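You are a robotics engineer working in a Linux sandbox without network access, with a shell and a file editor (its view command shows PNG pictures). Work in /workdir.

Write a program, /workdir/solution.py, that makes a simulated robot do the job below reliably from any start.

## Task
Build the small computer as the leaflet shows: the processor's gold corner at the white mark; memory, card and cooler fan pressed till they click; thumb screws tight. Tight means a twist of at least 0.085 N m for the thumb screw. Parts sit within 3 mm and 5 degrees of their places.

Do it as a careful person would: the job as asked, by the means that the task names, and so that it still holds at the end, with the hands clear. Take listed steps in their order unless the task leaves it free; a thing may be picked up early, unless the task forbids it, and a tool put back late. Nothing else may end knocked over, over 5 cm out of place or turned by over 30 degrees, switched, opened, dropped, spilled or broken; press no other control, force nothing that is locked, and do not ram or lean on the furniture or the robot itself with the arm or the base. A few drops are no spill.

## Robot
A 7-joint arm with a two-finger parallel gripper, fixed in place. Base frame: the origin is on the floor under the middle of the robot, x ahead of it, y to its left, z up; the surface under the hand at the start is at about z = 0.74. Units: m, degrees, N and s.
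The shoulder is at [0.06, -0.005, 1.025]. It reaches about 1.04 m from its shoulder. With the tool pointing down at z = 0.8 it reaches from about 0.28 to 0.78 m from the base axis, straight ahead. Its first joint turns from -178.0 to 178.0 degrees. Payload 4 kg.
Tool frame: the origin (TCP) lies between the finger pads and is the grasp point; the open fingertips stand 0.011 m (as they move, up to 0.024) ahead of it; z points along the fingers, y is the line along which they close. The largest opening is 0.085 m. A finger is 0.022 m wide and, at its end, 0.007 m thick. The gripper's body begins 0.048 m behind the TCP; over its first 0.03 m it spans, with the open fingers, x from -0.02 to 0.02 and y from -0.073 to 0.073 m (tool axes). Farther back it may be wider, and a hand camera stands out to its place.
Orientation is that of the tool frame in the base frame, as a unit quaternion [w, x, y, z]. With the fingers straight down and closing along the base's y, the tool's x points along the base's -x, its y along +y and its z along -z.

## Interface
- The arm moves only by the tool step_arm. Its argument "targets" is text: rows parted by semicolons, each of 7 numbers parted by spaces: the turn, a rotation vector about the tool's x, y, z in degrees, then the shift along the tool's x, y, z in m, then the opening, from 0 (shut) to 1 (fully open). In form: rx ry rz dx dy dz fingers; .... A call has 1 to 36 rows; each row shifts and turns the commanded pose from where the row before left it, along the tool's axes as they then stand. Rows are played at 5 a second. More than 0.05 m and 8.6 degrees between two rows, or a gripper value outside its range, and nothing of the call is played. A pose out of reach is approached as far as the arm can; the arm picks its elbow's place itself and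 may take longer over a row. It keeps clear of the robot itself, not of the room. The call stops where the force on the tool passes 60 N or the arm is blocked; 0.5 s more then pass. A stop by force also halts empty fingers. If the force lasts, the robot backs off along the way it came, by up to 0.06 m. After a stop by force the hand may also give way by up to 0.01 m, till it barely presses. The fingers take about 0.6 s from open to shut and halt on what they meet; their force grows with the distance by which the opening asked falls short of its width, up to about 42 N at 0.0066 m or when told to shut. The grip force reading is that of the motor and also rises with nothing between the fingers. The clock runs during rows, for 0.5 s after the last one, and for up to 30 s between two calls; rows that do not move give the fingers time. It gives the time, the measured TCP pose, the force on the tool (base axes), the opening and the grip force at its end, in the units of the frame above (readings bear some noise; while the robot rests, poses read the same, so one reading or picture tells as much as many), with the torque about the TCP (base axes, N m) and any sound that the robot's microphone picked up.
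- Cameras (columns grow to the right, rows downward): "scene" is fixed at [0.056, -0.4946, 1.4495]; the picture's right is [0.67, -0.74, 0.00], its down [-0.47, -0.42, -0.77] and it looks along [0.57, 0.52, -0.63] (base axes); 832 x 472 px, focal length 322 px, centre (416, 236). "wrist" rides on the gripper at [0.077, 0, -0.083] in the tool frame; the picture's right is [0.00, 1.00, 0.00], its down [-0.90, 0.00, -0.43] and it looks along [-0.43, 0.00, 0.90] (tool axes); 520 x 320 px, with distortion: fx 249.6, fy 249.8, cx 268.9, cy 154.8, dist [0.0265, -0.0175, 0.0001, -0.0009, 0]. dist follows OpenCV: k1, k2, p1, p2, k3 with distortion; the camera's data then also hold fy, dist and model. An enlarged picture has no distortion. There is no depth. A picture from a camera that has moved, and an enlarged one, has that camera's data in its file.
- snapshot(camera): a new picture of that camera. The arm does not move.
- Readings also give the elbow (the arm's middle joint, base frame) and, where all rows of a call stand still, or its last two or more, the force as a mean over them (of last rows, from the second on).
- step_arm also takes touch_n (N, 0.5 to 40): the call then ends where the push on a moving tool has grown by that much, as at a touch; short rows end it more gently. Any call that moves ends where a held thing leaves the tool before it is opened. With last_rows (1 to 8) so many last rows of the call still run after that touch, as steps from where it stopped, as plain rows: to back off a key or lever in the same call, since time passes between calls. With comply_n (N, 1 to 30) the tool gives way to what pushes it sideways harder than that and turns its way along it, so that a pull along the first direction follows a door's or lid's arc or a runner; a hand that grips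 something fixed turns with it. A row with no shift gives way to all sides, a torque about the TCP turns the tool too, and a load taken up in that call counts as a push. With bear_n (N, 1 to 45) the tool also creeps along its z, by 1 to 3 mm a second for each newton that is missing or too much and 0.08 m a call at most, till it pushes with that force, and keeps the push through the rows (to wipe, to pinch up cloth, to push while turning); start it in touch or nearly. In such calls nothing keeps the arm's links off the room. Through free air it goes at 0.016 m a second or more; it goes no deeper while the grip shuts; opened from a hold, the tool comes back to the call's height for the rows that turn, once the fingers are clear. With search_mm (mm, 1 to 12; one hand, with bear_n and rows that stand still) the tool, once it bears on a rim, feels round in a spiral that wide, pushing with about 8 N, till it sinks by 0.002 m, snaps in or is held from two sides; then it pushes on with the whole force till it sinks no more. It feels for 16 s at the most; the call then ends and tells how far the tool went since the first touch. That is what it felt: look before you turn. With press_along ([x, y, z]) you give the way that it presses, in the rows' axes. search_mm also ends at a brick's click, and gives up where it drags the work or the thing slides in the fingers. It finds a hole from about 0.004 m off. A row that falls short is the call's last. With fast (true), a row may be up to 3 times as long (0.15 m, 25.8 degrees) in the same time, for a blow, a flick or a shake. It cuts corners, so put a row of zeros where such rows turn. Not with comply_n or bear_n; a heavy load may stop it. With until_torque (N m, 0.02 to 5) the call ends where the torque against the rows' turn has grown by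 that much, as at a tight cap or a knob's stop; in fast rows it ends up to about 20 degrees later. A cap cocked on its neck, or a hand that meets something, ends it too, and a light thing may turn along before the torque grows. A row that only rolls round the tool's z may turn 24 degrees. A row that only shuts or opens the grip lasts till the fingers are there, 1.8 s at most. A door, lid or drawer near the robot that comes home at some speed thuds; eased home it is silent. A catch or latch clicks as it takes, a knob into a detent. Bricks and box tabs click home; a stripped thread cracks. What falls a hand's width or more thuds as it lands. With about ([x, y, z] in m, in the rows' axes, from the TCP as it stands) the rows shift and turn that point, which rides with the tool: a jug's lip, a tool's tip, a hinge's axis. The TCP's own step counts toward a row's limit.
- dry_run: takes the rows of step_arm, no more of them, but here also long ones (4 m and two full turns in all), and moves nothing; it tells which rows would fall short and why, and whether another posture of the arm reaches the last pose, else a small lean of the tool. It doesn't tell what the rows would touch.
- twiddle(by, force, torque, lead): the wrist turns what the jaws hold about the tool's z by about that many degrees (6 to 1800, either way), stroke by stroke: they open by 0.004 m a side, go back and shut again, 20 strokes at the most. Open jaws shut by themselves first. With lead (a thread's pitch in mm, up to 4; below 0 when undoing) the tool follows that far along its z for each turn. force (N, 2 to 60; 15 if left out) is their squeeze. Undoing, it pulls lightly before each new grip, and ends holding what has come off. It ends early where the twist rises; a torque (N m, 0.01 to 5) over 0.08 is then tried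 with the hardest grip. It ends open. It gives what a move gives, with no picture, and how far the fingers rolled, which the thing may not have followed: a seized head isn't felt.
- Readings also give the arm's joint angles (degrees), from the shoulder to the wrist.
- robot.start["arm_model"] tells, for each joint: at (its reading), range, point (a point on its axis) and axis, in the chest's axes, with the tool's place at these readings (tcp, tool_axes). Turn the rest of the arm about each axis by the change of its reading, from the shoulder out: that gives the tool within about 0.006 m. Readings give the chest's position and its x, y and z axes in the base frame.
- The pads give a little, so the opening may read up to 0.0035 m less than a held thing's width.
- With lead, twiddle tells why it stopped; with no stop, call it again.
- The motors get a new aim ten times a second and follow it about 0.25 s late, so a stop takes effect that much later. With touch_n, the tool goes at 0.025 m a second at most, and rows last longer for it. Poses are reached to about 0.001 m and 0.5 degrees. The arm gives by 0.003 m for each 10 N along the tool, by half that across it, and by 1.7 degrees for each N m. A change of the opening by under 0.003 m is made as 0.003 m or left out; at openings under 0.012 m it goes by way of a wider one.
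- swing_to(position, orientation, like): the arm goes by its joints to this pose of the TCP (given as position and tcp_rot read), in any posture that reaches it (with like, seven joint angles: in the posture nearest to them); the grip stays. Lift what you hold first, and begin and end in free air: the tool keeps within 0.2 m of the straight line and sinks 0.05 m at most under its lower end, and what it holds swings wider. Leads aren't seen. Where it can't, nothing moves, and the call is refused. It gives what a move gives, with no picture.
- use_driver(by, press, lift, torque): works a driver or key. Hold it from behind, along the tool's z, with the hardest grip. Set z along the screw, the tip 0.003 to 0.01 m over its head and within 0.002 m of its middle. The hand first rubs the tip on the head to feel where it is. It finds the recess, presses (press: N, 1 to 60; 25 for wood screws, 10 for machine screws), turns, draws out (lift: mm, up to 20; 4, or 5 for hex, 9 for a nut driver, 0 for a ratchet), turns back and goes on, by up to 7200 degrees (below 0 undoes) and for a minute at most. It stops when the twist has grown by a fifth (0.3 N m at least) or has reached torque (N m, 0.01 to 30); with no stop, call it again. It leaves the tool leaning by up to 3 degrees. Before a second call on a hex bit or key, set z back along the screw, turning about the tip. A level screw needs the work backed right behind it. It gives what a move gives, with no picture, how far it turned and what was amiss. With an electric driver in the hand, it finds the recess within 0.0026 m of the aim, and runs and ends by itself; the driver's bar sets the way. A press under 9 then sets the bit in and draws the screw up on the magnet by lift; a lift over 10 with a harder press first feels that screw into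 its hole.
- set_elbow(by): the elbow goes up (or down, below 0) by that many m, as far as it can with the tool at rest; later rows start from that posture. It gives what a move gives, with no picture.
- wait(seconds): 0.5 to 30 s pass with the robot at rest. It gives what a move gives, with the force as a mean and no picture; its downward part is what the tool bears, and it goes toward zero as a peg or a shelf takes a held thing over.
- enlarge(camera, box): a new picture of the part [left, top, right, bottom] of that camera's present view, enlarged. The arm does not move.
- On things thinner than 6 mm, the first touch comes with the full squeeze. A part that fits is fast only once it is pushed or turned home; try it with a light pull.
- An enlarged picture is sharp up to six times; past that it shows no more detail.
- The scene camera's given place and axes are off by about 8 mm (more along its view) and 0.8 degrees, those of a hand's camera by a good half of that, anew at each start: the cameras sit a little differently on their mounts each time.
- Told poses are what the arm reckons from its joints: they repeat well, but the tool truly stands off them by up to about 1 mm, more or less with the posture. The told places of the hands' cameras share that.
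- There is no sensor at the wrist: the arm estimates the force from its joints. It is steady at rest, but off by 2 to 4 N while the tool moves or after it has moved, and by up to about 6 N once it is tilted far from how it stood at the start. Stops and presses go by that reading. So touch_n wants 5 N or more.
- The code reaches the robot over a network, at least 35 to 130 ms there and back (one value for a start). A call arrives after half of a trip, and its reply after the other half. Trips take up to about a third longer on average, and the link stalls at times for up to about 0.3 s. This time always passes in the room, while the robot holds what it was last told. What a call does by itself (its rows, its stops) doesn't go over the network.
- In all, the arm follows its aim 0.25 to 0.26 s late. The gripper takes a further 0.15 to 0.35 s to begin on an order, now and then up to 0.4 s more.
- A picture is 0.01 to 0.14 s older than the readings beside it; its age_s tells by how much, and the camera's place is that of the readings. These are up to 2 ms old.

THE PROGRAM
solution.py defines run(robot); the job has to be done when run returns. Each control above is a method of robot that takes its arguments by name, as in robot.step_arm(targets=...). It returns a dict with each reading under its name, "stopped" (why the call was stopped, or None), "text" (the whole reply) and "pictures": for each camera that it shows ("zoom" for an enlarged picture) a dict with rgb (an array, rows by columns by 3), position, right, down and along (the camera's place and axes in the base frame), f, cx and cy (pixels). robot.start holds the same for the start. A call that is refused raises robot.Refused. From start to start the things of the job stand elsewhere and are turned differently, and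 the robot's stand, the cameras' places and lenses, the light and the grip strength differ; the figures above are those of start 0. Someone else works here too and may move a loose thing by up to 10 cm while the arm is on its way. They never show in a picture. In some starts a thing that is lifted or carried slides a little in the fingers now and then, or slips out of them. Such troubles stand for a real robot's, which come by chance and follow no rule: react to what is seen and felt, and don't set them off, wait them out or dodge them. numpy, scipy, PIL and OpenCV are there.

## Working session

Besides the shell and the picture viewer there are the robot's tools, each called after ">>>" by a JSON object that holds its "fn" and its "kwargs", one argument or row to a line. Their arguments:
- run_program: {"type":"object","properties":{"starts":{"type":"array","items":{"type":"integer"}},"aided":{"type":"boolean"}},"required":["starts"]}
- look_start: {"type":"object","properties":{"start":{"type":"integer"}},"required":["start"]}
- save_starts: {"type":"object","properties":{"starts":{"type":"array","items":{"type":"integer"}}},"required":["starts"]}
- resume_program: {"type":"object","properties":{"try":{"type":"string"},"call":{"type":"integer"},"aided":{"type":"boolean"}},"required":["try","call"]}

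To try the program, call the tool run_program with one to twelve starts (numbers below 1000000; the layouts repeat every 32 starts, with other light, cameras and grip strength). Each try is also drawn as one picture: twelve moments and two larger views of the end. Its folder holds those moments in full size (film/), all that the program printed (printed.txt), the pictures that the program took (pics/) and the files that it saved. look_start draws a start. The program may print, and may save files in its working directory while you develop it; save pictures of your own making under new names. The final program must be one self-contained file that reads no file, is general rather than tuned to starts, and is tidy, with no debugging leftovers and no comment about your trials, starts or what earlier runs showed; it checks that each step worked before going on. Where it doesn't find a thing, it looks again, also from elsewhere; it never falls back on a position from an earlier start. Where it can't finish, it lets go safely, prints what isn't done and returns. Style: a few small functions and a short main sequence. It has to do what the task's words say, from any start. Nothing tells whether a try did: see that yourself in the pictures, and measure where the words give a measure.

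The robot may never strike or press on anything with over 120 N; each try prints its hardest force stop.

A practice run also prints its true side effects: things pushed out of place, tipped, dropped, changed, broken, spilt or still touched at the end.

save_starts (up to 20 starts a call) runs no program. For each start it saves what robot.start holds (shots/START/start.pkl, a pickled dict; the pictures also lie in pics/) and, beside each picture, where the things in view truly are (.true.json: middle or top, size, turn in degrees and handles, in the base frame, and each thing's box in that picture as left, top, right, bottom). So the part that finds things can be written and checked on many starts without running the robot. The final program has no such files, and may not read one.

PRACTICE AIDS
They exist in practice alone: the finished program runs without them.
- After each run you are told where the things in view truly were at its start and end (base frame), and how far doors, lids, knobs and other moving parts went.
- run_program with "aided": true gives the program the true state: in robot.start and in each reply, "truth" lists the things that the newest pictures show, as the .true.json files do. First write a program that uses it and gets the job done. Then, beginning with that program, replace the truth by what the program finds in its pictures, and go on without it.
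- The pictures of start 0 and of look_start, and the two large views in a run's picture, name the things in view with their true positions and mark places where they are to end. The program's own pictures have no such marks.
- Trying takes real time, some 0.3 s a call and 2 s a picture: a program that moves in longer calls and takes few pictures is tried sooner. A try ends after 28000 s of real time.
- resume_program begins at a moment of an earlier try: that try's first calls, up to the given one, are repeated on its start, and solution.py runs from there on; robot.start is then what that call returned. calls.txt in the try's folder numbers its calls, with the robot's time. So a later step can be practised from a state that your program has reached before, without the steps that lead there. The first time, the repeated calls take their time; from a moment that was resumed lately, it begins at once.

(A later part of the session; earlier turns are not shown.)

```bash
cd /workdir; cat src/e_motion.py src/f_bench.py
```

```text
# ---------------------------------------------------------------- the arm

FULL_OPENING, UPPER_ARM, FOREARM = 85.3, 420.8, 314.4
CAMERA_TILT = 25.4
STILL = np.zeros(6)


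class Trouble(Exception):
    """A step did not work."""


def hand_pose(point, heading, pitch=0.0):
    """The tool pointing down, its camera towards the heading, pitched about the closing line."""
    return frame(*point, rz=heading) @ frame(rx=180) @ frame(ry=pitch)


def raised(pose, height):
    return frame(z=height) @ pose


def pose_terms(tool):
    """The tool's position, the level rotation vector by which it leans, and its heading without that lean."""
    axis = np.cross([0, 0, -1], tool[:3, 2])
    lean = axis / (norm(axis) + 1e-12) * np.degrees(np.arctan2(norm(axis), -tool[2, 2]))
    return np.r_[tool[:3, 3], lean, yaw_of(frame(0, 0, 0, *-lean) @ tool)]


def wrist_of(tool):
    return moved(tool, [0, 0, -309.5])


def wrist_roll(tool):
    """About the angle of the last joint in this pose, with the elbow up."""
    return wrapped(pose_terms(tool)[6] - bearing(wrist_of(tool)))


def reachable(tool):
    """Whether the arm takes this pose with the elbow up and some room left in its joints."""
    wrist = wrist_of(tool) - SHOULDER
    span = norm(wrist)
    if not 270 < span < UPPER_ARM + FOREARM - 8:
        return False
    slope = np.arcsin(wrist[2] / span) - np.arccos((span ** 2 + FOREARM ** 2 - UPPER_ARM ** 2) / (2 * span * FOREARM))
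    forearm = np.r_[np.cos(slope) * wrist[:2] / norm(wrist[:2]), np.sin(slope)]
    return forearm @ tool[:3, 2] > np.cos(np.radians(110))


class Arm:
    """Moves the tool, takes pictures and keeps the latest readings."""

    def __init__(self, robot):
        self.robot, self.opening, self.clicked = robot, FULL_OPENING, False
        self.read(robot.start)
        self.lens = robot.start["pictures"]["wrist"]
        self.camera, self.mount = inv(self.tool) @ camera_pose(self.lens), frame()

    def read(self, reply):
        self.reply, self.stopped = reply, reply["stopped"]
        self.tool = frame(*1000 * np.array(reply["position"]))
        self.tool[:3, :3] = Rotation.from_quat(np.roll(reply["tcp_rot"], -1)).as_matrix()
        self.width = 1000 * reply["gripper_width"]
        self.force = np.array(reply.get("mean force", reply["wrist_force"]), float)
        self.clicked |= any(sound in reply["text"] for sound in ("click", "snap"))

    def play(self, steps, **options):
        """Plays steps, each the six offsets in the tool's frame, until one stops."""
        rows = [" ".join("%.6f" % value for value in (*step[3:], *step[:3] / 1000, min(self.opening / FULL_OPENING, 1)))
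                for step in steps]
        for first in range(0, len(rows), 36):
            self.read(self.robot.step_arm(targets=";".join(rows[first:first + 36]), **options))
            if self.stopped:
                return

    def go(self, *goals, pace=36.0, rest=2, **options):
        """Goes straight from goal to goal, turning the way that keeps the last joint within its range."""
        poses, roll = [self.tool], self.reply["joint angles"][6]
        for goal in goals:
            start = pose_terms(poses[-1])
            change = pose_terms(goal) - start
            change[6] = wrapped(change[6])
            roll += change[6] - wrapped(bearing(wrist_of(goal)) - bearing(wrist_of(poses[-1])))
            if abs(roll) > 180 and abs(change[6]) > 15:
                change[6], roll = change[6] - 360 * np.sign(roll), wrapped(roll)
            count = int(np.ceil(max(norm(change[:3]) / pace, (norm(change[3:6]) + abs(change[6])) / 6.5, 0.1)))
            share = np.arange(1, count + 1) / count
            poses += [frame(*terms[:6]) @ hand_pose([0, 0, 0], terms[6])
                      for terms in start + np.outer(share - 0.04 * np.sin(2 * np.pi * share), change)]
        self.play([offsets(inv(a) @ b) for a, b in zip(poses, poses[1:])] + [STILL] * rest, **options)

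    def move(self, *goals, **options):
        """Goes through free air."""
        self.go(*goals, **options)
        if self.stopped or norm((self.tool - goals[-1])[:3, 3]) > 8:
            raise Trouble("the arm did not get where it should")

    def align(self, goal):
        """Goes through free air and takes out what the joints' friction leaves over."""
        self.move(goal, pace=12.0)
        for _ in range(6):
            error = offsets(inv(self.tool) @ goal)
            if (np.abs(error) < 0.3).all():
                return
            self.move(self.tool @ frame(*0.7 * error))

    def shift(self, vector, pace, rest=1, **options):
        """Shifts the commanded pose by a vector in the base frame."""
        count = int(np.ceil(norm(vector) / pace + 1e-6))
        self.play([np.r_[self.tool[:3, :3].T @ vector / count, 0, 0, 0]] * count + [STILL] * rest, **options)

    def press(self, push, unloaded, point, target):
        """Presses with a growing force till a click or the push is reached, then lets up.

        The point, given in the tool's frame, is kept over the target, from which the arm's give would drive it outward.
        """
        aim, outward = self.tool[:3, 3], frame(rz=bearing(target))[:3, 0]
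        for _ in range(14):
            load = self.force - unloaded
            if self.clicked or load[2] > push - 2 or moved(self.tool, point)[2] < target[2] - 4:
                break
            deeper = 0.45 * min(push - load[2], 5 + load[2] / 3, 12)
            sideways = (0.6 * (target - moved(self.tool, point)) + 0.15 * load) * [1, 1, 0] - 0.12 * deeper * outward
            self.shift(sideways - [0, 0, deeper], 2.0, rest=3)
            aim = aim + sideways - [0, 0, deeper]
            note("      p", (moved(self.tool, point) - target) @ frame(rz=bearing(target))[:3, :3], (self.force - unloaded) @ frame(rz=bearing(target))[:3, :3])
            if self.stopped:
                return
        self.shift(self.tool[:3, 3] - aim, 5.0, rest=3)

    def grip(self, opening):
        self.opening = opening
        self.play([STILL] * 3)

    def raise_elbow(self):
        """Puts the elbow up again if it has wandered to the side."""
        sideways = frame(rz=bearing(wrist_of(self.tool)))[:3, 1]
        if abs((1000 * np.array(self.reply["elbow"]) - SHOULDER) @ sideways) > 110:
            self.read(self.robot.set_elbow(by=0.2))

    def swing(self, goal):
        """Goes by the joints to the goal, and arrives with the elbow up."""
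        quaternion = np.roll(Rotation.from_matrix(goal[:3, :3]).as_quat(), 1)
        self.read(self.robot.swing_to(position=list(goal[:3, 3] / 1000), orientation=list(quaternion),
                                      like=[bearing(goal[:3, 3]), 20, 0, 80, 0, 80, wrist_roll(goal)]))

    def look(self, points=None, margin=8.0):
        """A picture of the hand camera, enlarged on the points if there are any."""
        size = np.array(self.lens["rgb"].shape[1::-1])
        low, high = np.zeros(2), size
        if points is not None:
            seen = moved(inv(self.tool @ self.camera @ self.mount), points)
            pixels = [self.lens["cx"], self.lens["cy"]] + self.lens["f"] * seen[:, :2] / np.maximum(seen[:, 2:], 1)
            low, high = np.clip([pixels.min(0) - margin, pixels.max(0) + margin], 0, size)
        half = max(*(high - low) / size, 0.17) * size / 2
        middle = np.clip((low + high) / 2, half, size - half)
        reply = self.robot.enlarge(camera="wrist", box=[int(round(v)) for v in (*middle - half, *middle + half)])
        picture = Picture(reply["pictures"]["zoom"], self.mount)
        self.tool = picture.told @ inv(self.camera)
        picture.blockers = [(hand(self.width - 1.2), self.tool)]
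        return picture


# ---------------------------------------------------------------- the bench

LOOK_Z, CARRY_Z, LANE_Y = 1045.0, 845.0, 20.0
SURVEY_SPOTS = ((-360, -70), (-140, -130), (100, -130), (340, -130), (470, 0), (300, 100), (-60, 60))


def view_pose(spot, target=None):
    """The tool high over the bench, its camera near the spot and looking straight down or towards the target."""
    heading = bearing(spot)
    outward = frame(rz=heading)[:3, 0]
    for radius in np.arange(np.clip((spot - SHOULDER) @ outward, 350, 750), 340, -10):
        tilt = 0 if target is None else np.degrees(np.arctan2((target - SHOULDER) @ outward - radius, 400)) - 5
        tool = hand_pose([*(SHOULDER + (radius - 34) * outward)[:2], LOOK_Z], heading, CAMERA_TILT + np.clip(tilt, -14, 15))
        if reachable(tool):
            break
    return tool


class Lot:
    """Parts of one kind that wait together, on their stand if they have one."""

    def __init__(self, name):
        self.name, self.kind, self.pose = name, KINDS[name], None
        self.stand, self.seats = self.kind.stand, list(self.kind.seats)

    def solids(self, but=None):
        return self.stand + [solid for seat in self.seats if seat is not but for solid in placed(self.kind.solids, seat)]


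class Bench:
    """What is known of the case, the parts built into it, and the kit round it."""

    def __init__(self, arm, case):
        self.arm, self.case, self.leaflet = arm, case, None
        self.built, self.lots = [("case", CASE, frame())], [Lot(name) for name in KINDS]

    def assembly(self):
        return [solid for _, solids, pose in self.built for solid in placed(solids, pose)]

    def things(self, but=None):
        """All that stands on the table, as (solids, pose) pairs."""
        lots = [(lot.solids(), lot.pose) for lot in self.lots if lot is not but and lot.pose is not None and lot.solids()]
        return [(self.assembly(), self.case), (LEAFLET_SPACE, self.leaflet), *lots]

    def travel(self, goal, below=25.0, rest=2):
        """Carries the tool, and what reaches so far below it, over the kit and in front of the leaflet."""
        height = max(CARRY_Z + below, min(self.arm.tool[2, 3], goal[2, 3]))
        ends = [raised(pose, max(height - pose[2, 3], 0)) for pose in (self.arm.tool, goal)]
        lane = [frame(*self.case[:3, 1] * min(LANE_Y - moved(inv(self.case), pose[:3, 3])[1], 0)) @ pose for pose in ends]
        self.arm.move(ends[0], *(lane if height < LOOK_Z - 10 else []), ends[1], goal, rest=rest)


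def sight_pads(arm):
    """The open pads as the camera shows them."""
    solids, picture = pads(arm.width), arm.look()
    picture.blockers = []
    pose, _ = fit([picture], solids, arm.tool, [12, 12, 14, 0, 0, 0])
    picture = arm.look(corners(solids, pose), 20)
    picture.blockers = []
    pose, match = fit([picture], solids, pose, [3, 3, 3, 0.6, 0.6, 0.6])
    return (picture, solids, pose, arm.tool), match


def find_case(arm):
    """Looks round from near the robot till the case is in view."""
    first = bearing(arm.tool[:3, 3])
    arm.move(raised(arm.tool, 1100 - arm.tool[2, 3]))
    for turn in (0, 35, -35, 70, -70, 15, -15):
        heading = np.clip(first, 20, 55) + turn
        spot = SHOULDER + moved(frame(rz=heading), [380, 0, 70])
        (arm.move if turn else arm.swing)(hand_pose(spot, heading, CAMERA_TILT + 10))
        arm.grip(FULL_OPENING)
        (picture, _, seen, tool), match = sight_pads(arm)
        if match > 0.55:
            arm.mount = arm.mount @ inv(picture.pose) @ frame(*(tool - seen)[:3, 3]) @ picture.pose
        picture = arm.look()
        chart = Chart([picture], frame(*SHOULDER[:2], TABLE_Z, rz=heading - 90) @ frame(-450, 250), (900, 500))
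        for pose in chart.candidates(placed(CASE, frame(z=8)), [], 2):
            pose, match = fit([picture], CASE, pose @ frame(z=8), [5, 5, 5, 0.5, 0.5, 2])
            if match > 0.45:
                return pose
    raise Trouble("the case was not found")


def calibrate_camera(arm, case):
    """Finds the camera's true place on the hand by looking at the pads, and at the case from several sides."""
    sightings, pad_sightings = [], []
    for x, y, turn, pitch in ((0, -60, 0, 25), (90, -20, -70, 10), (0, 10, 0, 0), (-90, -20, 70, 10), (0, -60, 0, 25)):
        arm.move(hand_pose(moved(case, [x, y, 190]), yaw_of(case) + 90 + turn, pitch), rest=4)
        picture = arm.look(corners(CASE, case))
        pose, match = fit([picture], CASE, case, [5, 5, 5, 0.7, 0.7, 1])
        if match > 0.45:
            sightings.append((picture, CASE, pose, None))
        sighting, match = sight_pads(arm)
        if match > 0.6:
            pad_sightings.append(sighting)
    if len(sightings) < 3 or not pad_sightings:
        raise Trouble("the hand camera could not be calibrated")
    arm.mount = calibrate(sightings + pad_sightings, arm.mount)
    pose, _ = fit([arm.look(corners(CASE, case))], CASE, case, [5, 5, 5, 0.7, 0.7, 1])
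    return frame(*pose[:3, 3], rz=yaw_of(pose))


def survey(bench, shift=(0, 0)):
    """Looks over the whole bench and notes where the leaflet and the kit stand."""
    arm, pictures = bench.arm, []
    arm.opening = FULL_OPENING
    arm.move(raised(arm.tool, LOOK_Z - arm.tool[2, 3]))
    for spot in SURVEY_SPOTS:
        arm.move(view_pose(moved(bench.case, [*np.add(spot, shift), 0])))
        pictures.append(arm.look())
    if bench.leaflet is None:
        behind = [bench.case @ frame(x, y, -8) for x in (-70, 0, 50) for y in (240, 310)]
        bench.leaflet, _ = max((fit(pictures, LEAFLET, pose, [60, 50, 0, 0, 0, 16]) for pose in behind), key=lambda f: f[1])

    def confirm(lot, poses, enough):
        best = enough
        for pose in poses:
            nearest = sorted(pictures, key=lambda picture: norm((picture.pose - pose)[:2, 3]))[:3]
            pose, match = fit(nearest, lot.solids(), frame(*pose[:2, 3], TABLE_Z, rz=yaw_of(pose)), [3, 3, 0, 0, 0, 3])
            if match > best:
                lot.pose, best = pose, match
            if match > 0.62:
                return

    waiting = [lot for lot in bench.lots if lot.seats]
    for lot in waiting:
        known, lot.pose = lot.pose, None
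        confirm(lot, [] if known is None else [known], 0.5)
    chart = Chart(pictures, bench.case @ frame(-640, -300, -8), (1380, 720))
    for count, enough in ((2, 0.55), (8, 0.42)):
        for lot in waiting:
            if lot.pose is None:
                confirm(lot, chart.candidates(lot.solids(), bench.things(), count), enough)


def inspect(bench, lot):
    """Looks at a lot from the side that tells which way round it is; tells whether it is there."""
    arm, kind, solids, pose = bench.arm, lot.kind, lot.solids(), lot.pose
    if kind.side is None:
        view = view_pose(moved(bench.case, [-60, -60, 0]) * 0.2 + pose[:3, 3] * 0.8, pose[:3, 3])
    else:
        face = pose @ frame(rz=kind.side)
        view = min((view_pose(moved(face, [side * 180, 0, 0]), pose[:3, 3]) for side in BOTH), key=lambda tool: (
            abs((inv(face) @ tool @ arm.camera)[0, 3]) < 110, norm(tool[:3, 3] - moved(bench.case, [100, -100, 0]))))
    arm.opening = FULL_OPENING
    bench.travel(view)
    arm.raise_elbow()
    picture = arm.look(corners(solids, pose), 15)
    picture.blockers += bench.things(but=lot)
    poses, matches = zip(*(fit([picture], solids, pose @ frame(rz=turn), [5, 5, 0, 0, 0, 4])
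                           for turn in range(0, 360 // kind.symmetry, 90 if lot.name == "processor" else 180)))
    best = np.argmin(colour_errors(picture, solids, poses) / (np.array(matches) + 0.01))
    lot.pose = poses[best] if matches[best] > 0.4 else None
    return lot.pose is not None


def locate(bench, name):
    """The lot that holds the next part of this kind, just seen at its place."""
    lot = next(lot for lot in bench.lots if lot.name == name and lot.seats)
    for shift in ((0, 0), (60, -50), (-50, 50), (30, 80)):
        if lot.pose is None:
            survey(bench, shift)
        if lot.pose is not None and inspect(bench, lot):
            return lot
    raise Trouble("it was not found")
```

```bash
cd /workdir; cat src/a_base.py src/b_models.py
```

```text
"""Builds the small computer in the order of its leaflet.

Every part is described by a few coloured prisms. Parts are found, and measured
on the table, in the hand and in their places, by fitting those prisms to
pictures of the hand camera. Lengths are in mm, angles in degrees, and a pose
is a 4 x 4 matrix.
"""
from collections import namedtuple
from itertools import product

import cv2
import numpy as np
from scipy.optimize import least_squares
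from scipy.spatial.transform import Rotation

TABLE_Z = 740.0
SHOULDER = np.array([60.0, 0.0, 1025.0])


# ---------------------------------------------------------------- geometry

def frame(x=0.0, y=0.0, z=0.0, rx=0.0, ry=0.0, rz=0.0):
    """The pose with this shift and this rotation vector."""
    pose = np.eye(4)
    pose[:3, :3] = Rotation.from_rotvec([rx, ry, rz], degrees=True).as_matrix()
    pose[:3, 3] = x, y, z
    return pose


def offsets(pose):
    """The six numbers from which frame() makes this pose."""
    return np.r_[pose[:3, 3], Rotation.from_matrix(pose[:3, :3]).as_rotvec(degrees=True)]


inv = np.linalg.inv
norm = np.linalg.norm


def moved(pose, points):
    return np.asarray(points) @ pose[:3, :3].T + pose[:3, 3]


def wrapped(angle):
    return (angle + 180.0) % 360.0 - 180.0


def yaw_of(pose):
    return np.degrees(np.arctan2(pose[1, 0], pose[0, 0]))


def bearing(point):
    return np.degrees(np.arctan2(point[1] - SHOULDER[1], point[0] - SHOULDER[0]))


Solid = namedtuple("Solid", "normals limits starts ends colour")


def prism(corners, z0, z1, colour):
    """An upright solid on a convex, counter-clockwise outline."""
    corners = np.array(corners, float)
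    sides = np.roll(corners, -1, 0) - corners
    out = np.c_[sides[:, 1], -sides[:, 0]] / norm(sides, axis=1)[:, None]
    low, high = (np.c_[corners, np.full(len(corners), z)] for z in (z0, z1))
    return Solid(normals=np.r_[np.c_[out, np.zeros(len(out))], [[0, 0, 1], [0, 0, -1]]],
                 limits=np.r_[(out * corners).sum(1), z1, -z0],
                 starts=np.r_[high, low, low],
                 ends=np.r_[np.roll(high, -1, 0), np.roll(low, -1, 0), high],
                 colour=np.array(colour, float))


def box(x0, x1, y0, y1, z0, z1, colour):
    (x0, x1), (y0, y1) = sorted((x0, x1)), sorted((y0, y1))
    return prism([(x0, y0), (x1, y0), (x1, y1), (x0, y1)], z0, z1, colour)


def disc(x, y, radius, z0, z1, colour, sides=20):
    turn = np.arange(sides) * 2 * np.pi / sides
    return prism(np.c_[x + radius * np.cos(turn), y + radius * np.sin(turn)], z0, z1, colour)


def placed(solids, pose):
    """The solids, carried to the pose."""
    return [Solid(normals, solid.limits + normals @ pose[:3, 3], moved(pose, solid.starts), moved(pose, solid.ends),
                  solid.colour) for solid in solids for normals in [solid.normals @ pose[:3, :3].T]]


def corners(solids, pose=np.eye(4)):
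    return moved(pose, np.concatenate([solid.starts for solid in solids]))


def edge_points(solids, spacing=4.0):
    starts, ends = corners(solids), np.concatenate([solid.ends for solid in solids])
    return np.concatenate([np.linspace(a, b, 2 + int(min(norm(b - a) / spacing, 100))) for a, b in zip(starts, ends)])


def distance(points, solids):
    """Roughly how far the nearest of the points lies outside the solids."""
    return min(((points @ solid.normals.T - solid.limits).max(1).min(initial=np.inf) for solid in solids), default=np.inf)


# ---------------------------------------------------------------- the parts

TABLE = np.array([160.0, 165.0, 155.0])
GREEN, MINT, TEAL, BLUE = (40, 95, 50), (80, 165, 110), (115, 145, 145), (50, 80, 180)
RED, PINK, YELLOW, GOLD, BRASS = (205, 60, 50), (185, 90, 80), (255, 210, 50), (235, 185, 90), (205, 155, 55)
BLACK, DARK, GREY, STEEL = (50, 45, 42), (90, 86, 88), (165, 165, 168), (180, 168, 155)
CREAM, WHITE, GLARE = (235, 220, 195), (245, 238, 228), (400, 390, 370)
PURPLE, SHADED = (140, 80, 140), (200, 190, 180)
BOTH = (-1, 1)
SIDEWAYS = frame(rx=90) @ frame(ry=90)


def guides(x, y, a, b, along_a, along_b, height, colour):
    """Four angles, 3 thick, round the corners of a rectangle with half sides a and b."""
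    return [solid for i in BOTH for j in BOTH for solid in (
        box(x + i * a, x + i * (a + 3), y + j * (b + 3), y + j * (b - along_b), 0, height, colour),
        box(x + i * a, x + i * (a - along_a), y + j * b, y + j * (b + 3), 0, height, colour))]


def funnel(pose, inner, outer, length, height, chamfer, colour):
    """Two walls along the pose's x, bevelled towards the gap between them."""
    shape = [(inner, 0), (outer, 0), (outer, height), (inner + chamfer, height), (inner, height - chamfer)]
    return [solid for turn in (0, 180)
            for solid in placed([prism(shape, -length, length, colour)], pose @ frame(rz=turn) @ SIDEWAYS)]


def slot(pose, length, post_height, colour):
    return [*funnel(pose, 1, 3.65, length, 7.4, 1.2, colour),
            *funnel(pose @ frame(rz=90), length, length + 3.6, 3.65, post_height, 1.55, CREAM)]


SCREW_HOLES = ((-145, -67.5), (9, 53.5), (53, -40))
CASE_PINS = ((10, -68.5), (-145, 86.5))
CASE = [
    box(-158, 158, -99, 99, -2.7, 0, GREY), box(-158, 158, 96, 99, 0, 62, GREY), box(-158, 158, -99, -96, 0, 16, GREY),
    *(box(side * 155, side * 158, -99, 99, 0, 16, GREY) for side in BOTH),
    *(disc(x, y, 5, 0, 8, BRASS, 6) for x, y in SCREW_HOLES + CASE_PINS),
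    *(disc(x, y, 2.1, 0, 8.02, BLACK, 6) for x, y in SCREW_HOLES),
    *(disc(x, y, 2, 0, 12.6, BRASS, 10) for x, y in CASE_PINS),
    disc(-68, 9.5, 6, 0, 8, BLACK), *(box(33, 73, y, y + 8, 0, 8, GREY) for y in (-6, 74)),
    *guides(53, 38, 21.6, 54.6, 11, 11, 15.5, GREY), *guides(121, 22, 28.6, 70.6, 12, 12, 10.5, GREY),
    *guides(53, -80, 30.6, 8.1, 8, 8.1, 24, BLACK)]

BOARD = [
    box(-85, 85, -85, 85, -1.6, 0, GREEN), prism([(-17.1, -13.1), (-0.8, -13.1), (-17.1, 3.3)], 0, 0.02, WHITE),
    *(disc(x, y, radius, 0, z, colour) for x, y in ((-77, 77), (77, 44), (-77, -77), (78, -78))
      for radius, z, colour in ((5.1, 0.02, GOLD), (2.5, 0.04, DARK))),
    *(box(x0, x1, 65, 84, 0, z, colour) for x0, x1, z, colour in (
        (-49, -33, 26, STEEL), (-30, -14, 16, STEEL), (-10, 22, 13, BLUE), (26, 42, 26, STEEL), (47, 60, 22, PINK))),
    *(disc(x, y, 3.2, 0, 7.5, WHITE, 12) for x, y in (
        *((-14 + 9 * k, 55) for k in range(6)), (-44, 46), (-44, 29), (-44, 20), (62, -12), (62, -21))),
    *(box(-50.05 + 3.73 * k, -48.35 + 3.73 * k, -20, 4, 0, 20, BLACK) for k in range(7)),
    box(-9, 37, -5, 41, 0, 2.9, BLACK), box(-2.9, 30.9, 1.1, 34.9, 0, 3, BRASS), box(8.8, 19.2, 10.8, 25.2, 0, 3.1, BLACK),
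    *(disc(x, 18, 2, 0, 18.4, STEEL, 10) for x in (-20, 48)), box(72.2, 81.8, -25.6, 17.6, 0, 11, CREAM),
    *slot(frame(6, -38), 66.95, 12.9, BLUE), *slot(frame(6, -60), 66.95, 12.9, BLUE), *slot(frame(-68, 36, rz=90), 22.6, 8.9, CREAM)]

SCREW = [disc(0, 0, 6.95, 18.1, 30, RED), disc(0, 0, 4.5, 7.9, 18.1, RED), disc(0, 0, 2.05, 1, 7.9, STEEL, 10)]
PROCESSOR = [box(-18.8, 18.8, -18.8, 18.8, 0, 1.1, GREEN), box(-16.8, 16.8, -9.1, 9.1, 0, 1.6, CREAM),
             box(-14.9, 14.9, -15.4, 15.4, 0, 4.07, CREAM),
             prism([(-14.1, -14.5), (-2.9, -14.5), (-14.1, -3.25)], 0, 4.09, YELLOW)]
HEATSINK = [box(-27, 27, -27, 27, 0, 4, DARK), box(-40.7, 40.7, -6.9, 6.9, 0, 2.8, STEEL),
            *(box(-27, 27, 6.5 * k - 1.05, 6.5 * k + 1.05, 0, 28, CREAM) for k in range(-4, 5)),
            *(disc(side * 34, 0, 2.8, 0, 2.82, DARK) for side in BOTH),
            *(disc(side * 20, side * 20, 1.9, 20, 31.6, CREAM, 10) for side in BOTH)]
COOLER = [box(-25, 25, -25, 25, 0, 15, BLACK), disc(0, 0, 9.2, 0, 15.2, MINT)]
CARD = [box(-0.75, 0.75, -44, 44, 8, 48, GREEN), box(0, 0.77, -26, 18, 35.7, 43.8, WHITE), box(-0.7, 0.7, -22, 22, 0, 8, GOLD),
        box(0, 13, 24, 44, 12, 27, STEEL), box(0, 5, -38, -16, 12, 29.8, BLACK), box(0, 2.9, 2, 16, 14, 23.8, BLACK)]
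MEMORY = [box(-66.6, 66.6, -0.68, 0.68, 0, 30, GREEN), box(-62.1, 62.1, -2.5, 2.5, 9, 31, BLUE),
          box(-56, -10, -2.52, 0, 13, 27.3, WHITE)]
POWER = [box(-27.9, 27.9, -69.9, 69.9, 0, 42, GREY), box(-22, 22, -62.2, -30.1, 0, 42.02, YELLOW),
         box(-22, 22, -24.2, 16.1, 0, 42.02, WHITE), *(box(-20, 20, 26.1 + 6 * k, 29.1 + 6 * k, 0, 42.02, BLACK) for k in range(7))]
CAGE = [box(-20.9, 20.9, -53.9, 53.9, 0, 3, BLACK), box(-9, 9, -87.3, -53, 0, 2, TEAL), disc(0, -78, 2.8, 0, 2.02, GREY),
        *funnel(frame(), 50.8, 54.1, 17.9, 46, 1.55, TEAL),
        *(wall for x in (-12.5, 12.5) for wall in funnel(frame(x, rz=90), 5.35, 8.55, 54.05, 46, 1.55, TEAL)),
        *(box(side * 21, side * 21.1, 12 * k - 42.1, 12 * k - 37.1, 13.8, 35.9, BLACK) for side in BOTH for k in range(7))]
DRIVE = [box(-4.75, 4.75, -49.8, 49.8, 0, 70, BLACK), box(0, 4.77, -48.2, 48.2, 2, 69.3, GREY),
         box(0, 4.79, -35, 35, 8, 50, WHITE), box(0, 4.79, -35, 35, 50, 63.5, PURPLE)]
FAN = [box(-30, 30, -7.5, 7.5, 0, 60, WHITE), *placed([
    disc(0, 30, 28, -7.52, 7.52, SHADED), disc(0, 30, 12, -7.54, 7.54, WHITE), disc(0, 30, 11, 0, 7.56, GREY)], frame(rx=90))]
LEAFLET = placed([box(-210, 210, 0, 3, 0, 297, GLARE)], frame(y=-96, z=2, rx=-27))
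LEAFLET_SPACE = placed([prism([(-100, 0), (97, 0), (42, 270)], -212, 212, WHITE)], SIDEWAYS)
TABLE_TOP = [box(-2000, 2000, -2000, 2000, 0, TABLE_Z, TABLE)]

# A grip closes across the heading, on the given width, with the fingertips at one of the depths below its point.
Grip = namedtuple("Grip", "point width depths headings slide pitch")
Kind = namedtuple("Kind", "solids grips symmetry seats stand side", defaults=(1, [frame()], [], None))
KINDS = {
    "mainboard": Kind(BOARD, [Grip((-38, -8, 20), 24, (16, 11), (0, 90, 180, 270), 0, 30)], 1,
                      [frame(z=15.6)], [box(-62, 62, -62, 62, 0, 14, DARK)]),
    "power unit": Kind(POWER, [Grip((0, 0, 42), 56, (24, 17), (90, 270), 40, 45)]),
    "memory": Kind(MEMORY, [Grip((0, 0, 31), 5, (14, 11), (0, 180), 30, 35)], 1,
                   [frame(y=y, z=5) for y in (-16, 16)], [box(-55, 55, -30, 30, 0, 13, DARK)], 90),
    "thumb screw": Kind(SCREW, [Grip((0, 0, 30), 14, (9,), range(0, 360, 30), 0, 0)], 12,
                        [frame(x=x, z=8) for x in (-42, 0, 42)], [box(-60, 60, -18, 18, 0, 16, DARK)]),
    "cooler fan": Kind(COOLER, [Grip((0, 0, 15), 50, (11,), (0, 90, 180, 270), 0, 30)], 4),
    "processor": Kind(PROCESSOR, [Grip((0, 0, 4.07), 30.8, (3.6,), (0, 180), 0, 0)], 1,
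                      [frame(z=14)], [box(-25, 25, -25, 25, 0, 3.2, DARK)]),
    "cage": Kind(CAGE, [Grip((0, 0, 46), 42, (22, 15), (90, 270), 40, 45)]),
    "drive": Kind(DRIVE, [Grip((0, 0, 70), 9.5, (18, 13, 9, 7), (90, 270), 40, 45)], 1,
                  [frame(x=x, z=5) for x in (-17, 17)], [box(-31, 31, -40, 40, 0, 23, DARK)], 0),
    "card": Kind(CARD, [Grip((0, 0, 48), 1.5, (15,), (90, 270), 10, 30)], 1,
                 [frame(y=-0.5, z=4.8, ry=2.2)], [box(-14, 14, -25, 35, 0, 12, DARK)], 0),
    "heatsink": Kind(HEATSINK, [Grip((0, 0, 28), 54, (16,), (0, 180), 0, 30)], 2),
    "case fan": Kind(FAN, [Grip((0, 0, 60), 15, (20,), (0, 180), 20, 45), Grip((0, 0, 60), 60, (20,), (90, 270), 0, 45)],
                     side=90)}

# A part goes to its place on its host; it meets guides at the entry height above that place.
Step = namedtuple("Step", "kind host place entry fastening", defaults=(None,))
STEPS = [
    Step("mainboard", "case", frame(-67.5, 9.4, 9.6), 8),
    Step("thumb screw", "case", frame(*SCREW_HOLES[0], 1.6), 9, "screw"),
    Step("thumb screw", "case", frame(*SCREW_HOLES[1], 1.6), 9, "screw"),
    Step("processor", "mainboard", frame(14, 18, 3), 4),
    Step("heatsink", "mainboard", frame(14, 18, 7.1), 15),
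    Step("cooler fan", "heatsink", frame(0, 0, 28), 6.5, "click"),
    Step("card", "mainboard", frame(-68, 37.8, 1), 8, "click"),
    Step("memory", "mainboard", frame(6, -38, 1), 12, "click"),
    Step("memory", "mainboard", frame(6, -60, 1), 12, "click"),
    Step("power unit", "case", frame(121, 22, 0), 13),
    Step("cage", "case", frame(53, 38, 8), 10),
    Step("thumb screw", "case", frame(*SCREW_HOLES[2], 2), 9, "screw"),
    Step("case fan", "case", frame(53, -80, 0), 26),
    Step("drive", "cage", frame(-12.5, 0, 3), 43),
    Step("drive", "cage", frame(12.5, 0, 3), 43)]


def fingertip(width):
    """How far ahead of the TCP the fingers end at this opening."""
    return 11 + np.sqrt(57.15 ** 2 - (width / 2 - 5) ** 2) - 43.15


def pads(width):
    half = [(11, -37.5), (11, -3.6), (10.5, -1.8), (9.2, -0.5), (7.4, 0)]
    shape = half + [(-x, z) for x, z in half[::-1]]
    pad = placed([prism(shape, 0, 1.5, BLACK), prism(shape, 1.5, 6.6, DARK)], frame(0, -width / 2, fingertip(width), rx=90))
    return pad + placed(pad, frame(rz=180))


def hand(width):
    """The fingers, the gripper and its cameras in the tool's frame."""
    y, z = width / 2, fingertip(width)
    backing = [(y + 5, z - 53), (y + 32, z - 53), (y + 30, z - 45), (y + 13, z - 10), (y + 11, z - 5), (y + 5, z - 5)]
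    links = [(5, -95), (64, -95), (max(y + 32.5, 64.5), -60), (y + 32, z - 47), (y + 15, z - 38), (y + 1, z - 38)]
    finger = placed([prism(backing, -8, 8, BLACK), prism(links, -19, 19, BLACK)], SIDEWAYS)
    return [*pads(width), *finger, *placed(finger, frame(rz=180)), disc(0, 0, 46, -330, -78, BLACK, 12)]


CAMERAS = [box(40, 103, -17, 17, -118, -75, BLACK), box(0, 82, -48, 48, -178, -135, WHITE)]
```

```bash
cd /workdir; cat src/c_vision.py src/d_detect.py
```

```text
# ---------------------------------------------------------------- measuring in pictures

def camera_pose(data):
    pose = frame(*1000 * np.array(data["position"]))
    pose[:3, :3] = Rotation.from_matrix(np.c_[data["right"], data["down"], data["along"]]).as_matrix()
    return pose


class Picture:
    """An undistorted picture, with the camera's pose as told and as corrected by its mount."""

    def __init__(self, data, mount, blockers=()):
        self.rgb = data["rgb"].astype(np.float32)
        self.focal, self.centre = data["f"], np.array([data["cx"], data["cy"]]) - 0.5
        self.told = camera_pose(data)
        self.pose, self.blockers = self.told @ mount, list(blockers)

    def pixels(self, points):
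        """Where points, given in the camera's frame, appear."""
        return self.centre + self.focal * points[..., :2] / np.maximum(points[..., 2:], 1.0)

    def rays(self, pixels):
        return np.c_[(pixels - self.centre) / self.focal, np.ones(len(pixels))]

    def inside(self, pixels, margin):
        return ((pixels > margin) & (pixels < np.array(self.rgb.shape[1::-1]) - 1 - margin)).all(-1)


def sampled(image, pixels):
    pixels = pixels.astype(np.float32)
    return cv2.remap(image, pixels[..., 0], pixels[..., 1], cv2.INTER_LINEAR, borderMode=cv2.BORDER_REPLICATE)


def trace(things, camera, rays):
    """Depth, shaded colour and normal of what each ray meets first among (solids, pose) pairs."""
    depth, colour, normal = np.full(len(rays), np.inf), np.tile(TABLE, (len(rays), 1)), np.zeros((len(rays), 3))
    for solids, pose in things:
        eye = inv(pose) @ camera
        along = rays @ eye[:3, :3].T
        for solid in solids:
            slope = along @ solid.normals.T + 1e-12
            reach = (solid.limits - solid.normals @ eye[:3, 3]) / slope
            entries = np.where(slope < 0, reach, -np.inf)
            entry = entries.max(1)
            hit = (entry > 0) & (entry < depth) & (entry < np.where(slope > 0, reach, np.inf).min(1))
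            depth[hit] = entry[hit]
            normal[hit] = solid.normals[entries[hit].argmax(1)] @ pose[:3, :3].T
            colour[hit] = solid.colour * (0.7 + 0.3 * normal[hit, 2:])
    return depth, colour, normal


Outline = namedtuple("Outline", "picture points across contrast")


def outline(picture, solids, pose, around=(), spacing=7.0):
    """Points on the edges that a part shows, with the direction and colour step across each."""
    view = inv(picture.pose) @ pose
    starts, ends = (np.concatenate([getattr(s, end) for s in solids]) for end in ("starts", "ends"))
    span = picture.pixels(moved(view, ends)) - picture.pixels(moved(view, starts))
    length = norm(span, axis=1) + 1e-6
    count = np.minimum(np.diff(np.floor(np.cumsum(np.r_[0, length]) / spacing)), 150).astype(int)
    edge = np.repeat(np.arange(len(count)), count)
    share = (np.arange(len(edge)) - np.repeat(np.cumsum(count) - count, count) + 0.5) / count[edge]
    points = starts[edge] + (ends - starts)[edge] * share[:, None]
    across = (span[:, ::-1] * [1, -1] / length[:, None])[edge]
    seen = moved(view, points)
    pixels = picture.pixels(seen)
    things = [(solids, pose), *around]
    keep = np.flatnonzero(picture.inside(pixels, 4))
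    keep = keep[trace(things + picture.blockers, picture.pose, picture.rays(pixels[keep]))[0] > seen[keep, 2] - 0.2]
    (_, left, facing), (_, right, other) = (
        trace(things, picture.pose, picture.rays(pixels[keep] + side * across[keep])) for side in (-1.2, 1.2))
    step = np.log(right / left)
    shows = (norm(step, axis=1) > 0.1) | (norm(facing - other, axis=1) > 0.7)
    contrast = (right - left) / (norm(right - left, axis=1)[:, None] + 1e-6) * (norm(step, axis=1) > 0.75)[:, None]
    return Outline(picture, points[keep][shows], across[keep][shows], contrast[shows])


def edge_strength(step, contrast):
    """How strong a colour step is; where the model foretells its sign, only that sign counts."""
    return np.where(contrast.any(-1), np.maximum((step * contrast).sum(-1), 0), norm(step, axis=-1))


def edge_scores(line, pixels, blur):
    """For each row of candidate pixels, the summed evidence that the outline lies there."""
    image = line.picture.rgb
    smooth = cv2.GaussianBlur(image, (0, 0), blur)
    ahead, behind = (sampled(smooth, pixels + side * blur * line.across) for side in (1, -1))
    strength = edge_strength(ahead - behind, line.contrast.astype(np.float32)) / ((ahead + behind).mean(-1) + 40)
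    return (strength / (strength + 0.12)).sum(1)


def edge_gaps(line, pixels, reach):
    """How far across the outline the best edge near each point lies, and how much it counts."""
    steps = np.arange(-np.ceil(2 * reach) - 1.5, np.ceil(2 * reach) + 2)
    smooth = cv2.GaussianBlur(line.picture.rgb, (0, 0), 0.7)
    path = pixels[:, None] + steps[:, None] * line.across[:, None]
    profile = np.mean([sampled(smooth, path + k * line.across[:, None, ::-1] * [1, -1]) for k in (-1.5, 0, 1.5)], 0)
    strength = edge_strength(np.diff(profile, axis=1), line.contrast[:, None])
    before, middle, after = strength[:, :-2], strength[:, 1:-1], strength[:, 2:]
    gaps = steps[1:-2] + 0.5 + 0.5 * (before - after) / np.minimum(before - 2 * middle + after, -1e-6)
    clear = middle / (profile[:, 1:-2].mean(-1) + 40)
    weight = (middle > before) * (middle >= after) * clear ** 2 / (clear ** 2 + 0.03 ** 2) * np.exp(-(gaps / reach) ** 2)
    best = (np.arange(len(pixels)), weight.argmax(1))
    return np.where(weight[best] > 0, gaps[best], 0), weight[best]


def rates(project, values):
    """The change of projected pixels for each of the values."""
    here = project(values)
    return np.stack([(project(values + 0.01 * unit) - here) / 0.01 for unit in np.eye(len(values))], -1)


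def refine(lines, projections, spread, reaches=(3, 2, 1.5, 1.2, 1.2)):
    """Values, with the prior spread given, that bring the outlines onto edges; and the share that matches."""
    values = np.zeros(len(spread))
    for reach in reaches:
        matrix = np.diag(1 / np.maximum(spread, 1e-4) ** 2)
        pull, weights = -matrix @ values, []
        for line, project in zip(lines, projections):
            gaps, weight = edge_gaps(line, project(values), reach)
            rate = np.einsum("nij,ni->nj", rates(project, values), line.across)
            matrix += rate.T @ (rate * weight[:, None])
            pull += rate.T @ (gaps * weight)
            weights.append(weight)
        values = values + np.linalg.solve(matrix, pull)
    return values, np.mean(np.concatenate(weights))


def search(lines, projections, spread):
    """The values within the spread that score best, by ever finer random sampling."""
    zero, random = np.zeros(len(spread)), np.random.default_rng(0)
    linear = [(project(zero), rates(project, zero)) for project in projections]
    swing = max(np.sqrt(((rate * spread) ** 2).sum((1, 2)).mean()) for _, rate in linear)
    best, scale = zero[None], 1.0
    while scale == 1.0 or scale * swing > 3:
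        count = 1500 if scale == 1.0 else 500
        tries = np.r_[best, best[random.integers(len(best), size=count)]
                      + random.uniform(-1, 1, (count, len(spread))) * spread * scale]
        tries = np.clip(tries, -1.3 * spread, 1.3 * spread)
        scores = 0
        for line, (pixels, rate) in zip(lines, linear):
            few = slice(None, None, 1 + len(pixels) // 300)
            thin = Outline(line.picture, *(part[few] for part in line[1:]))
            scores += few.step * edge_scores(thin, pixels[few] + np.einsum("nij,kj->kni", rate[few], tries),
                                             max(1.0, scale * swing / 10))
        best, scale = tries[np.argsort(-scores)[:12]], scale / 2.5
    return best[0]


def fit(pictures, solids, pose, spread, around=()):
    """The pose of a part near the given one, and the share of its edges that the pictures confirm.

    The spread tells how far off the pose may be along and about each of the part's own axes.
    """
    spread = np.array(spread, float)
    for stage in ("wide", "narrow", "fine"):
        lines = [line for line in (outline(p, solids, pose, around) for p in pictures) if len(line.points) > 8]
        if not lines:
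            return pose, 0.0
        projections = [lambda values, line=line, view=inv(line.picture.pose) @ pose:
                       line.picture.pixels(moved(view @ frame(*values), line.points)) for line in lines]
        if stage == "fine":
            values, match = refine(lines, projections, np.minimum(spread, 1.0))
        else:
            values = search(lines, projections, spread if stage == "wide" else spread / 5)
        pose = pose @ frame(*values)
    return pose, match


def calibrate(sightings, mount):
    """Where the camera truly sits on the hand, from (picture, solids, pose, fixed) sightings of one thing and the pads."""
    marks = []
    for picture, solids, pose, fixed in sightings:
        points = outline(picture, solids, pose, spacing=40).points
        marks.append((picture, points, picture.pixels(moved(inv(picture.pose) @ pose, points)), pose if fixed is None else fixed))
    loose = [k for k, sighting in enumerate(sightings) if sighting[3] is None]

    def misses(values):
        camera, shifts = mount @ frame(*values[:6]), values[12:].reshape(-1, 6)
        poses = {k: marks[loose[0]][3] @ frame(*values[6:12]) @ frame(*shift) for k, shift in zip(loose, shifts)}
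        errors = [(picture.pixels(moved(inv(picture.told @ camera) @ poses.get(k, pose), points)) - pixels).ravel()
                  * 5 / np.sqrt(len(points)) for k, (picture, points, pixels, pose) in enumerate(marks)]
        level = (marks[loose[0]][3] @ frame(*values[6:12]))[:2, 2] / 0.001
        return np.concatenate([*errors, (shifts / [0.3, 0.3, 0.3, 0.05, 0.05, 0.05]).ravel(), level])

    return mount @ frame(*least_squares(misses, np.zeros(12 + 6 * len(loose)), loss="soft_l1").x[:6])


# ---------------------------------------------------------------- finding things on the table

CELL, LEVEL = 2.5, 6.0


def tone(rgb):
    """Colours in a scale where hue counts more than brightness."""
    logs = np.log(np.asarray(rgb, np.float32) + 20)
    return logs - 0.5 * logs.mean(-1, keepdims=True)


def pixel_grid(low, high, count):
    return np.stack(np.meshgrid(*np.linspace(low, high, count).T), -1).reshape(-1, 2)


def top_outline(solids):
    """Some 150 points on the edges that a thing shows from above, and the direction across each."""
    size = np.abs(corners(solids)).max()
    view = Picture(dict(rgb=np.zeros((400, 400, 3)), f=190 * 2e4 / size, cx=200, cy=200, position=[0, 0, 20],
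                        right=[1, 0, 0], down=[0, -1, 0], along=[0, 0, -1]), frame())
    line = outline(view, solids, frame(), spacing=3)
    few = np.linspace(0, len(line.points) - 1, 150).astype(int)
    return line.points[few], np.degrees(np.arctan2(-line.across[few, 1], line.across[few, 0]))


class Chart:
    """The edges that several pictures show over a rectangle of the table, height by height."""

    def __init__(self, pictures, origin, size):
        self.pictures, self.origin, self.layers = pictures, origin, {}
        self.columns, self.rows = (int(side / CELL) for side in size)
        self.images = []
        for picture in pictures:
            size = picture.rgb.shape[1::-1]
            hidden = trace(picture.blockers, picture.pose, picture.rays(pixel_grid([0, 0], size, 80)))[0] < np.inf
            clear = cv2.erode(1 - hidden.reshape(80, 80).astype(np.float32), None, borderValue=0)
            self.images.append(np.dstack([np.log(cv2.GaussianBlur(picture.rgb, (0, 0), 0.6) + 30), cv2.resize(clear, size)]))

    def layer(self, level):
        """For each of twelve directions, how well the pictures agree on an edge at this height."""
        if level not in self.layers:
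            total, seen = 0, 0.3
            for picture, image in zip(self.pictures, self.images):
                view = inv(picture.pose) @ self.origin @ frame(z=level * LEVEL)
                lens = np.c_[np.diag([picture.focal] * 2 + [0])[:, :2], [*picture.centre, 1]]
                flat = cv2.warpPerspective(image, lens @ (view[:3, [0, 1, 3]] * [CELL / 2, CELL / 2, 1]),
                                           (2 * self.columns, 2 * self.rows), flags=cv2.INTER_LINEAR | cv2.WARP_INVERSE_MAP)
                dx, dy = (cv2.Sobel(flat, -1, *order)[..., :3] for order in ((1, 0), (0, 1)))
                field = cv2.GaussianBlur(np.dstack([(dx * dx - dy * dy) @ np.ones(3, np.float32),
                                                    (2 * dx * dy) @ np.ones(3, np.float32)]), (0, 0), 0.7)[::2, ::2]
                weight = flat[::2, ::2, 3:] ** 4
                total, seen = total + weight * field / (norm(field, axis=2, keepdims=True) + 0.5), seen + weight
            turn = np.radians(30 * np.arange(12))
            self.layers[level] = np.moveaxis(total / seen @ [np.cos(turn), np.sin(turn)] * 100, 2, 0).astype(np.int16)
        return self.layers[level]

    def candidates(self, solids, taken, count):
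        """The likeliest poses of a thing, away from the (solids, pose) pairs already taken."""
        points, across = top_outline(solids)
        radius, levels = norm(points[:, :2], axis=1).max(), np.round(points[:, 2] / LEVEL).astype(int)
        rim = int(radius / CELL) + 2
        cells = np.stack(np.meshgrid(np.arange(self.columns), np.arange(self.rows), [0]), -1).reshape(-1, 3) * CELL
        free = np.ones((self.rows, self.columns), np.uint8)
        for other, pose in taken:
            footprint = corners(other, inv(self.origin) @ pose)[:, :2] / CELL
            cv2.fillConvexPoly(free, cv2.convexHull(footprint.round().astype(np.int32)), 0)
        layers = {level: np.pad(self.layer(level) * free, ((0, 0), (rim, rim), (rim, rim))) for level in set(levels)}
        yaws = np.linspace(0, 360, 4 * int(max(radius, 40) / 2.5), endpoint=False)
        scores = np.zeros((len(yaws), self.rows, self.columns), np.int16)
        for score, yaw in zip(scores, yaws):
            spots = np.round(moved(frame(rz=yaw), points)[:, :2] / CELL).astype(int) + rim
            for (x, y), level, direction in zip(spots, levels, np.round((across + yaw) / 15).astype(int) % 12):
                score += layers[level][direction, y:y + self.rows, x:x + self.columns]
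        best = scores.max(0)
        peaks = np.flatnonzero(best == cv2.dilate(best, np.ones((9, 9))))
        return [self.origin @ frame(*cells[k], rz=yaws[scores.reshape(len(yaws), -1)[:, k].argmax()])
                for k in peaks[np.argsort(-best.flat[peaks])[:count]]]


def colour_errors(picture, solids, poses):
    """How ill each of a thing's possible poses explains the colours at the spots where these poses differ."""
    extent = np.concatenate([picture.pixels(corners(solids, inv(picture.pose) @ pose)) for pose in poses])
    pixels = pixel_grid(extent.min(0), extent.max(0), 110)
    traces = [trace([(solids, pose)], picture.pose, picture.rays(pixels)) for pose in poses]
    nearest = np.min([depth for depth, _, _ in traces], 0)
    keep = picture.inside(pixels, 1) & (nearest < trace(picture.blockers, picture.pose, picture.rays(pixels))[0])
    telling = norm(np.ptp([tone(colour[keep]) for _, colour, _ in traces], axis=0), axis=1) > 0.25
    if telling.sum() < 30:
        return np.ones(len(poses))
    seen = tone(sampled(cv2.GaussianBlur(picture.rgb, (0, 0), 1.0), pixels[None, keep])[0])
    misses = [seen - tone(colour[keep]) for _, colour, _ in traces]
    light = np.median(np.mean(misses, 0)[~telling], 0) if (~telling).sum() > 100 else 0
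    return np.array([np.minimum(((miss[telling] - light) ** 2).sum(1), 1).mean() for miss in misses])
```

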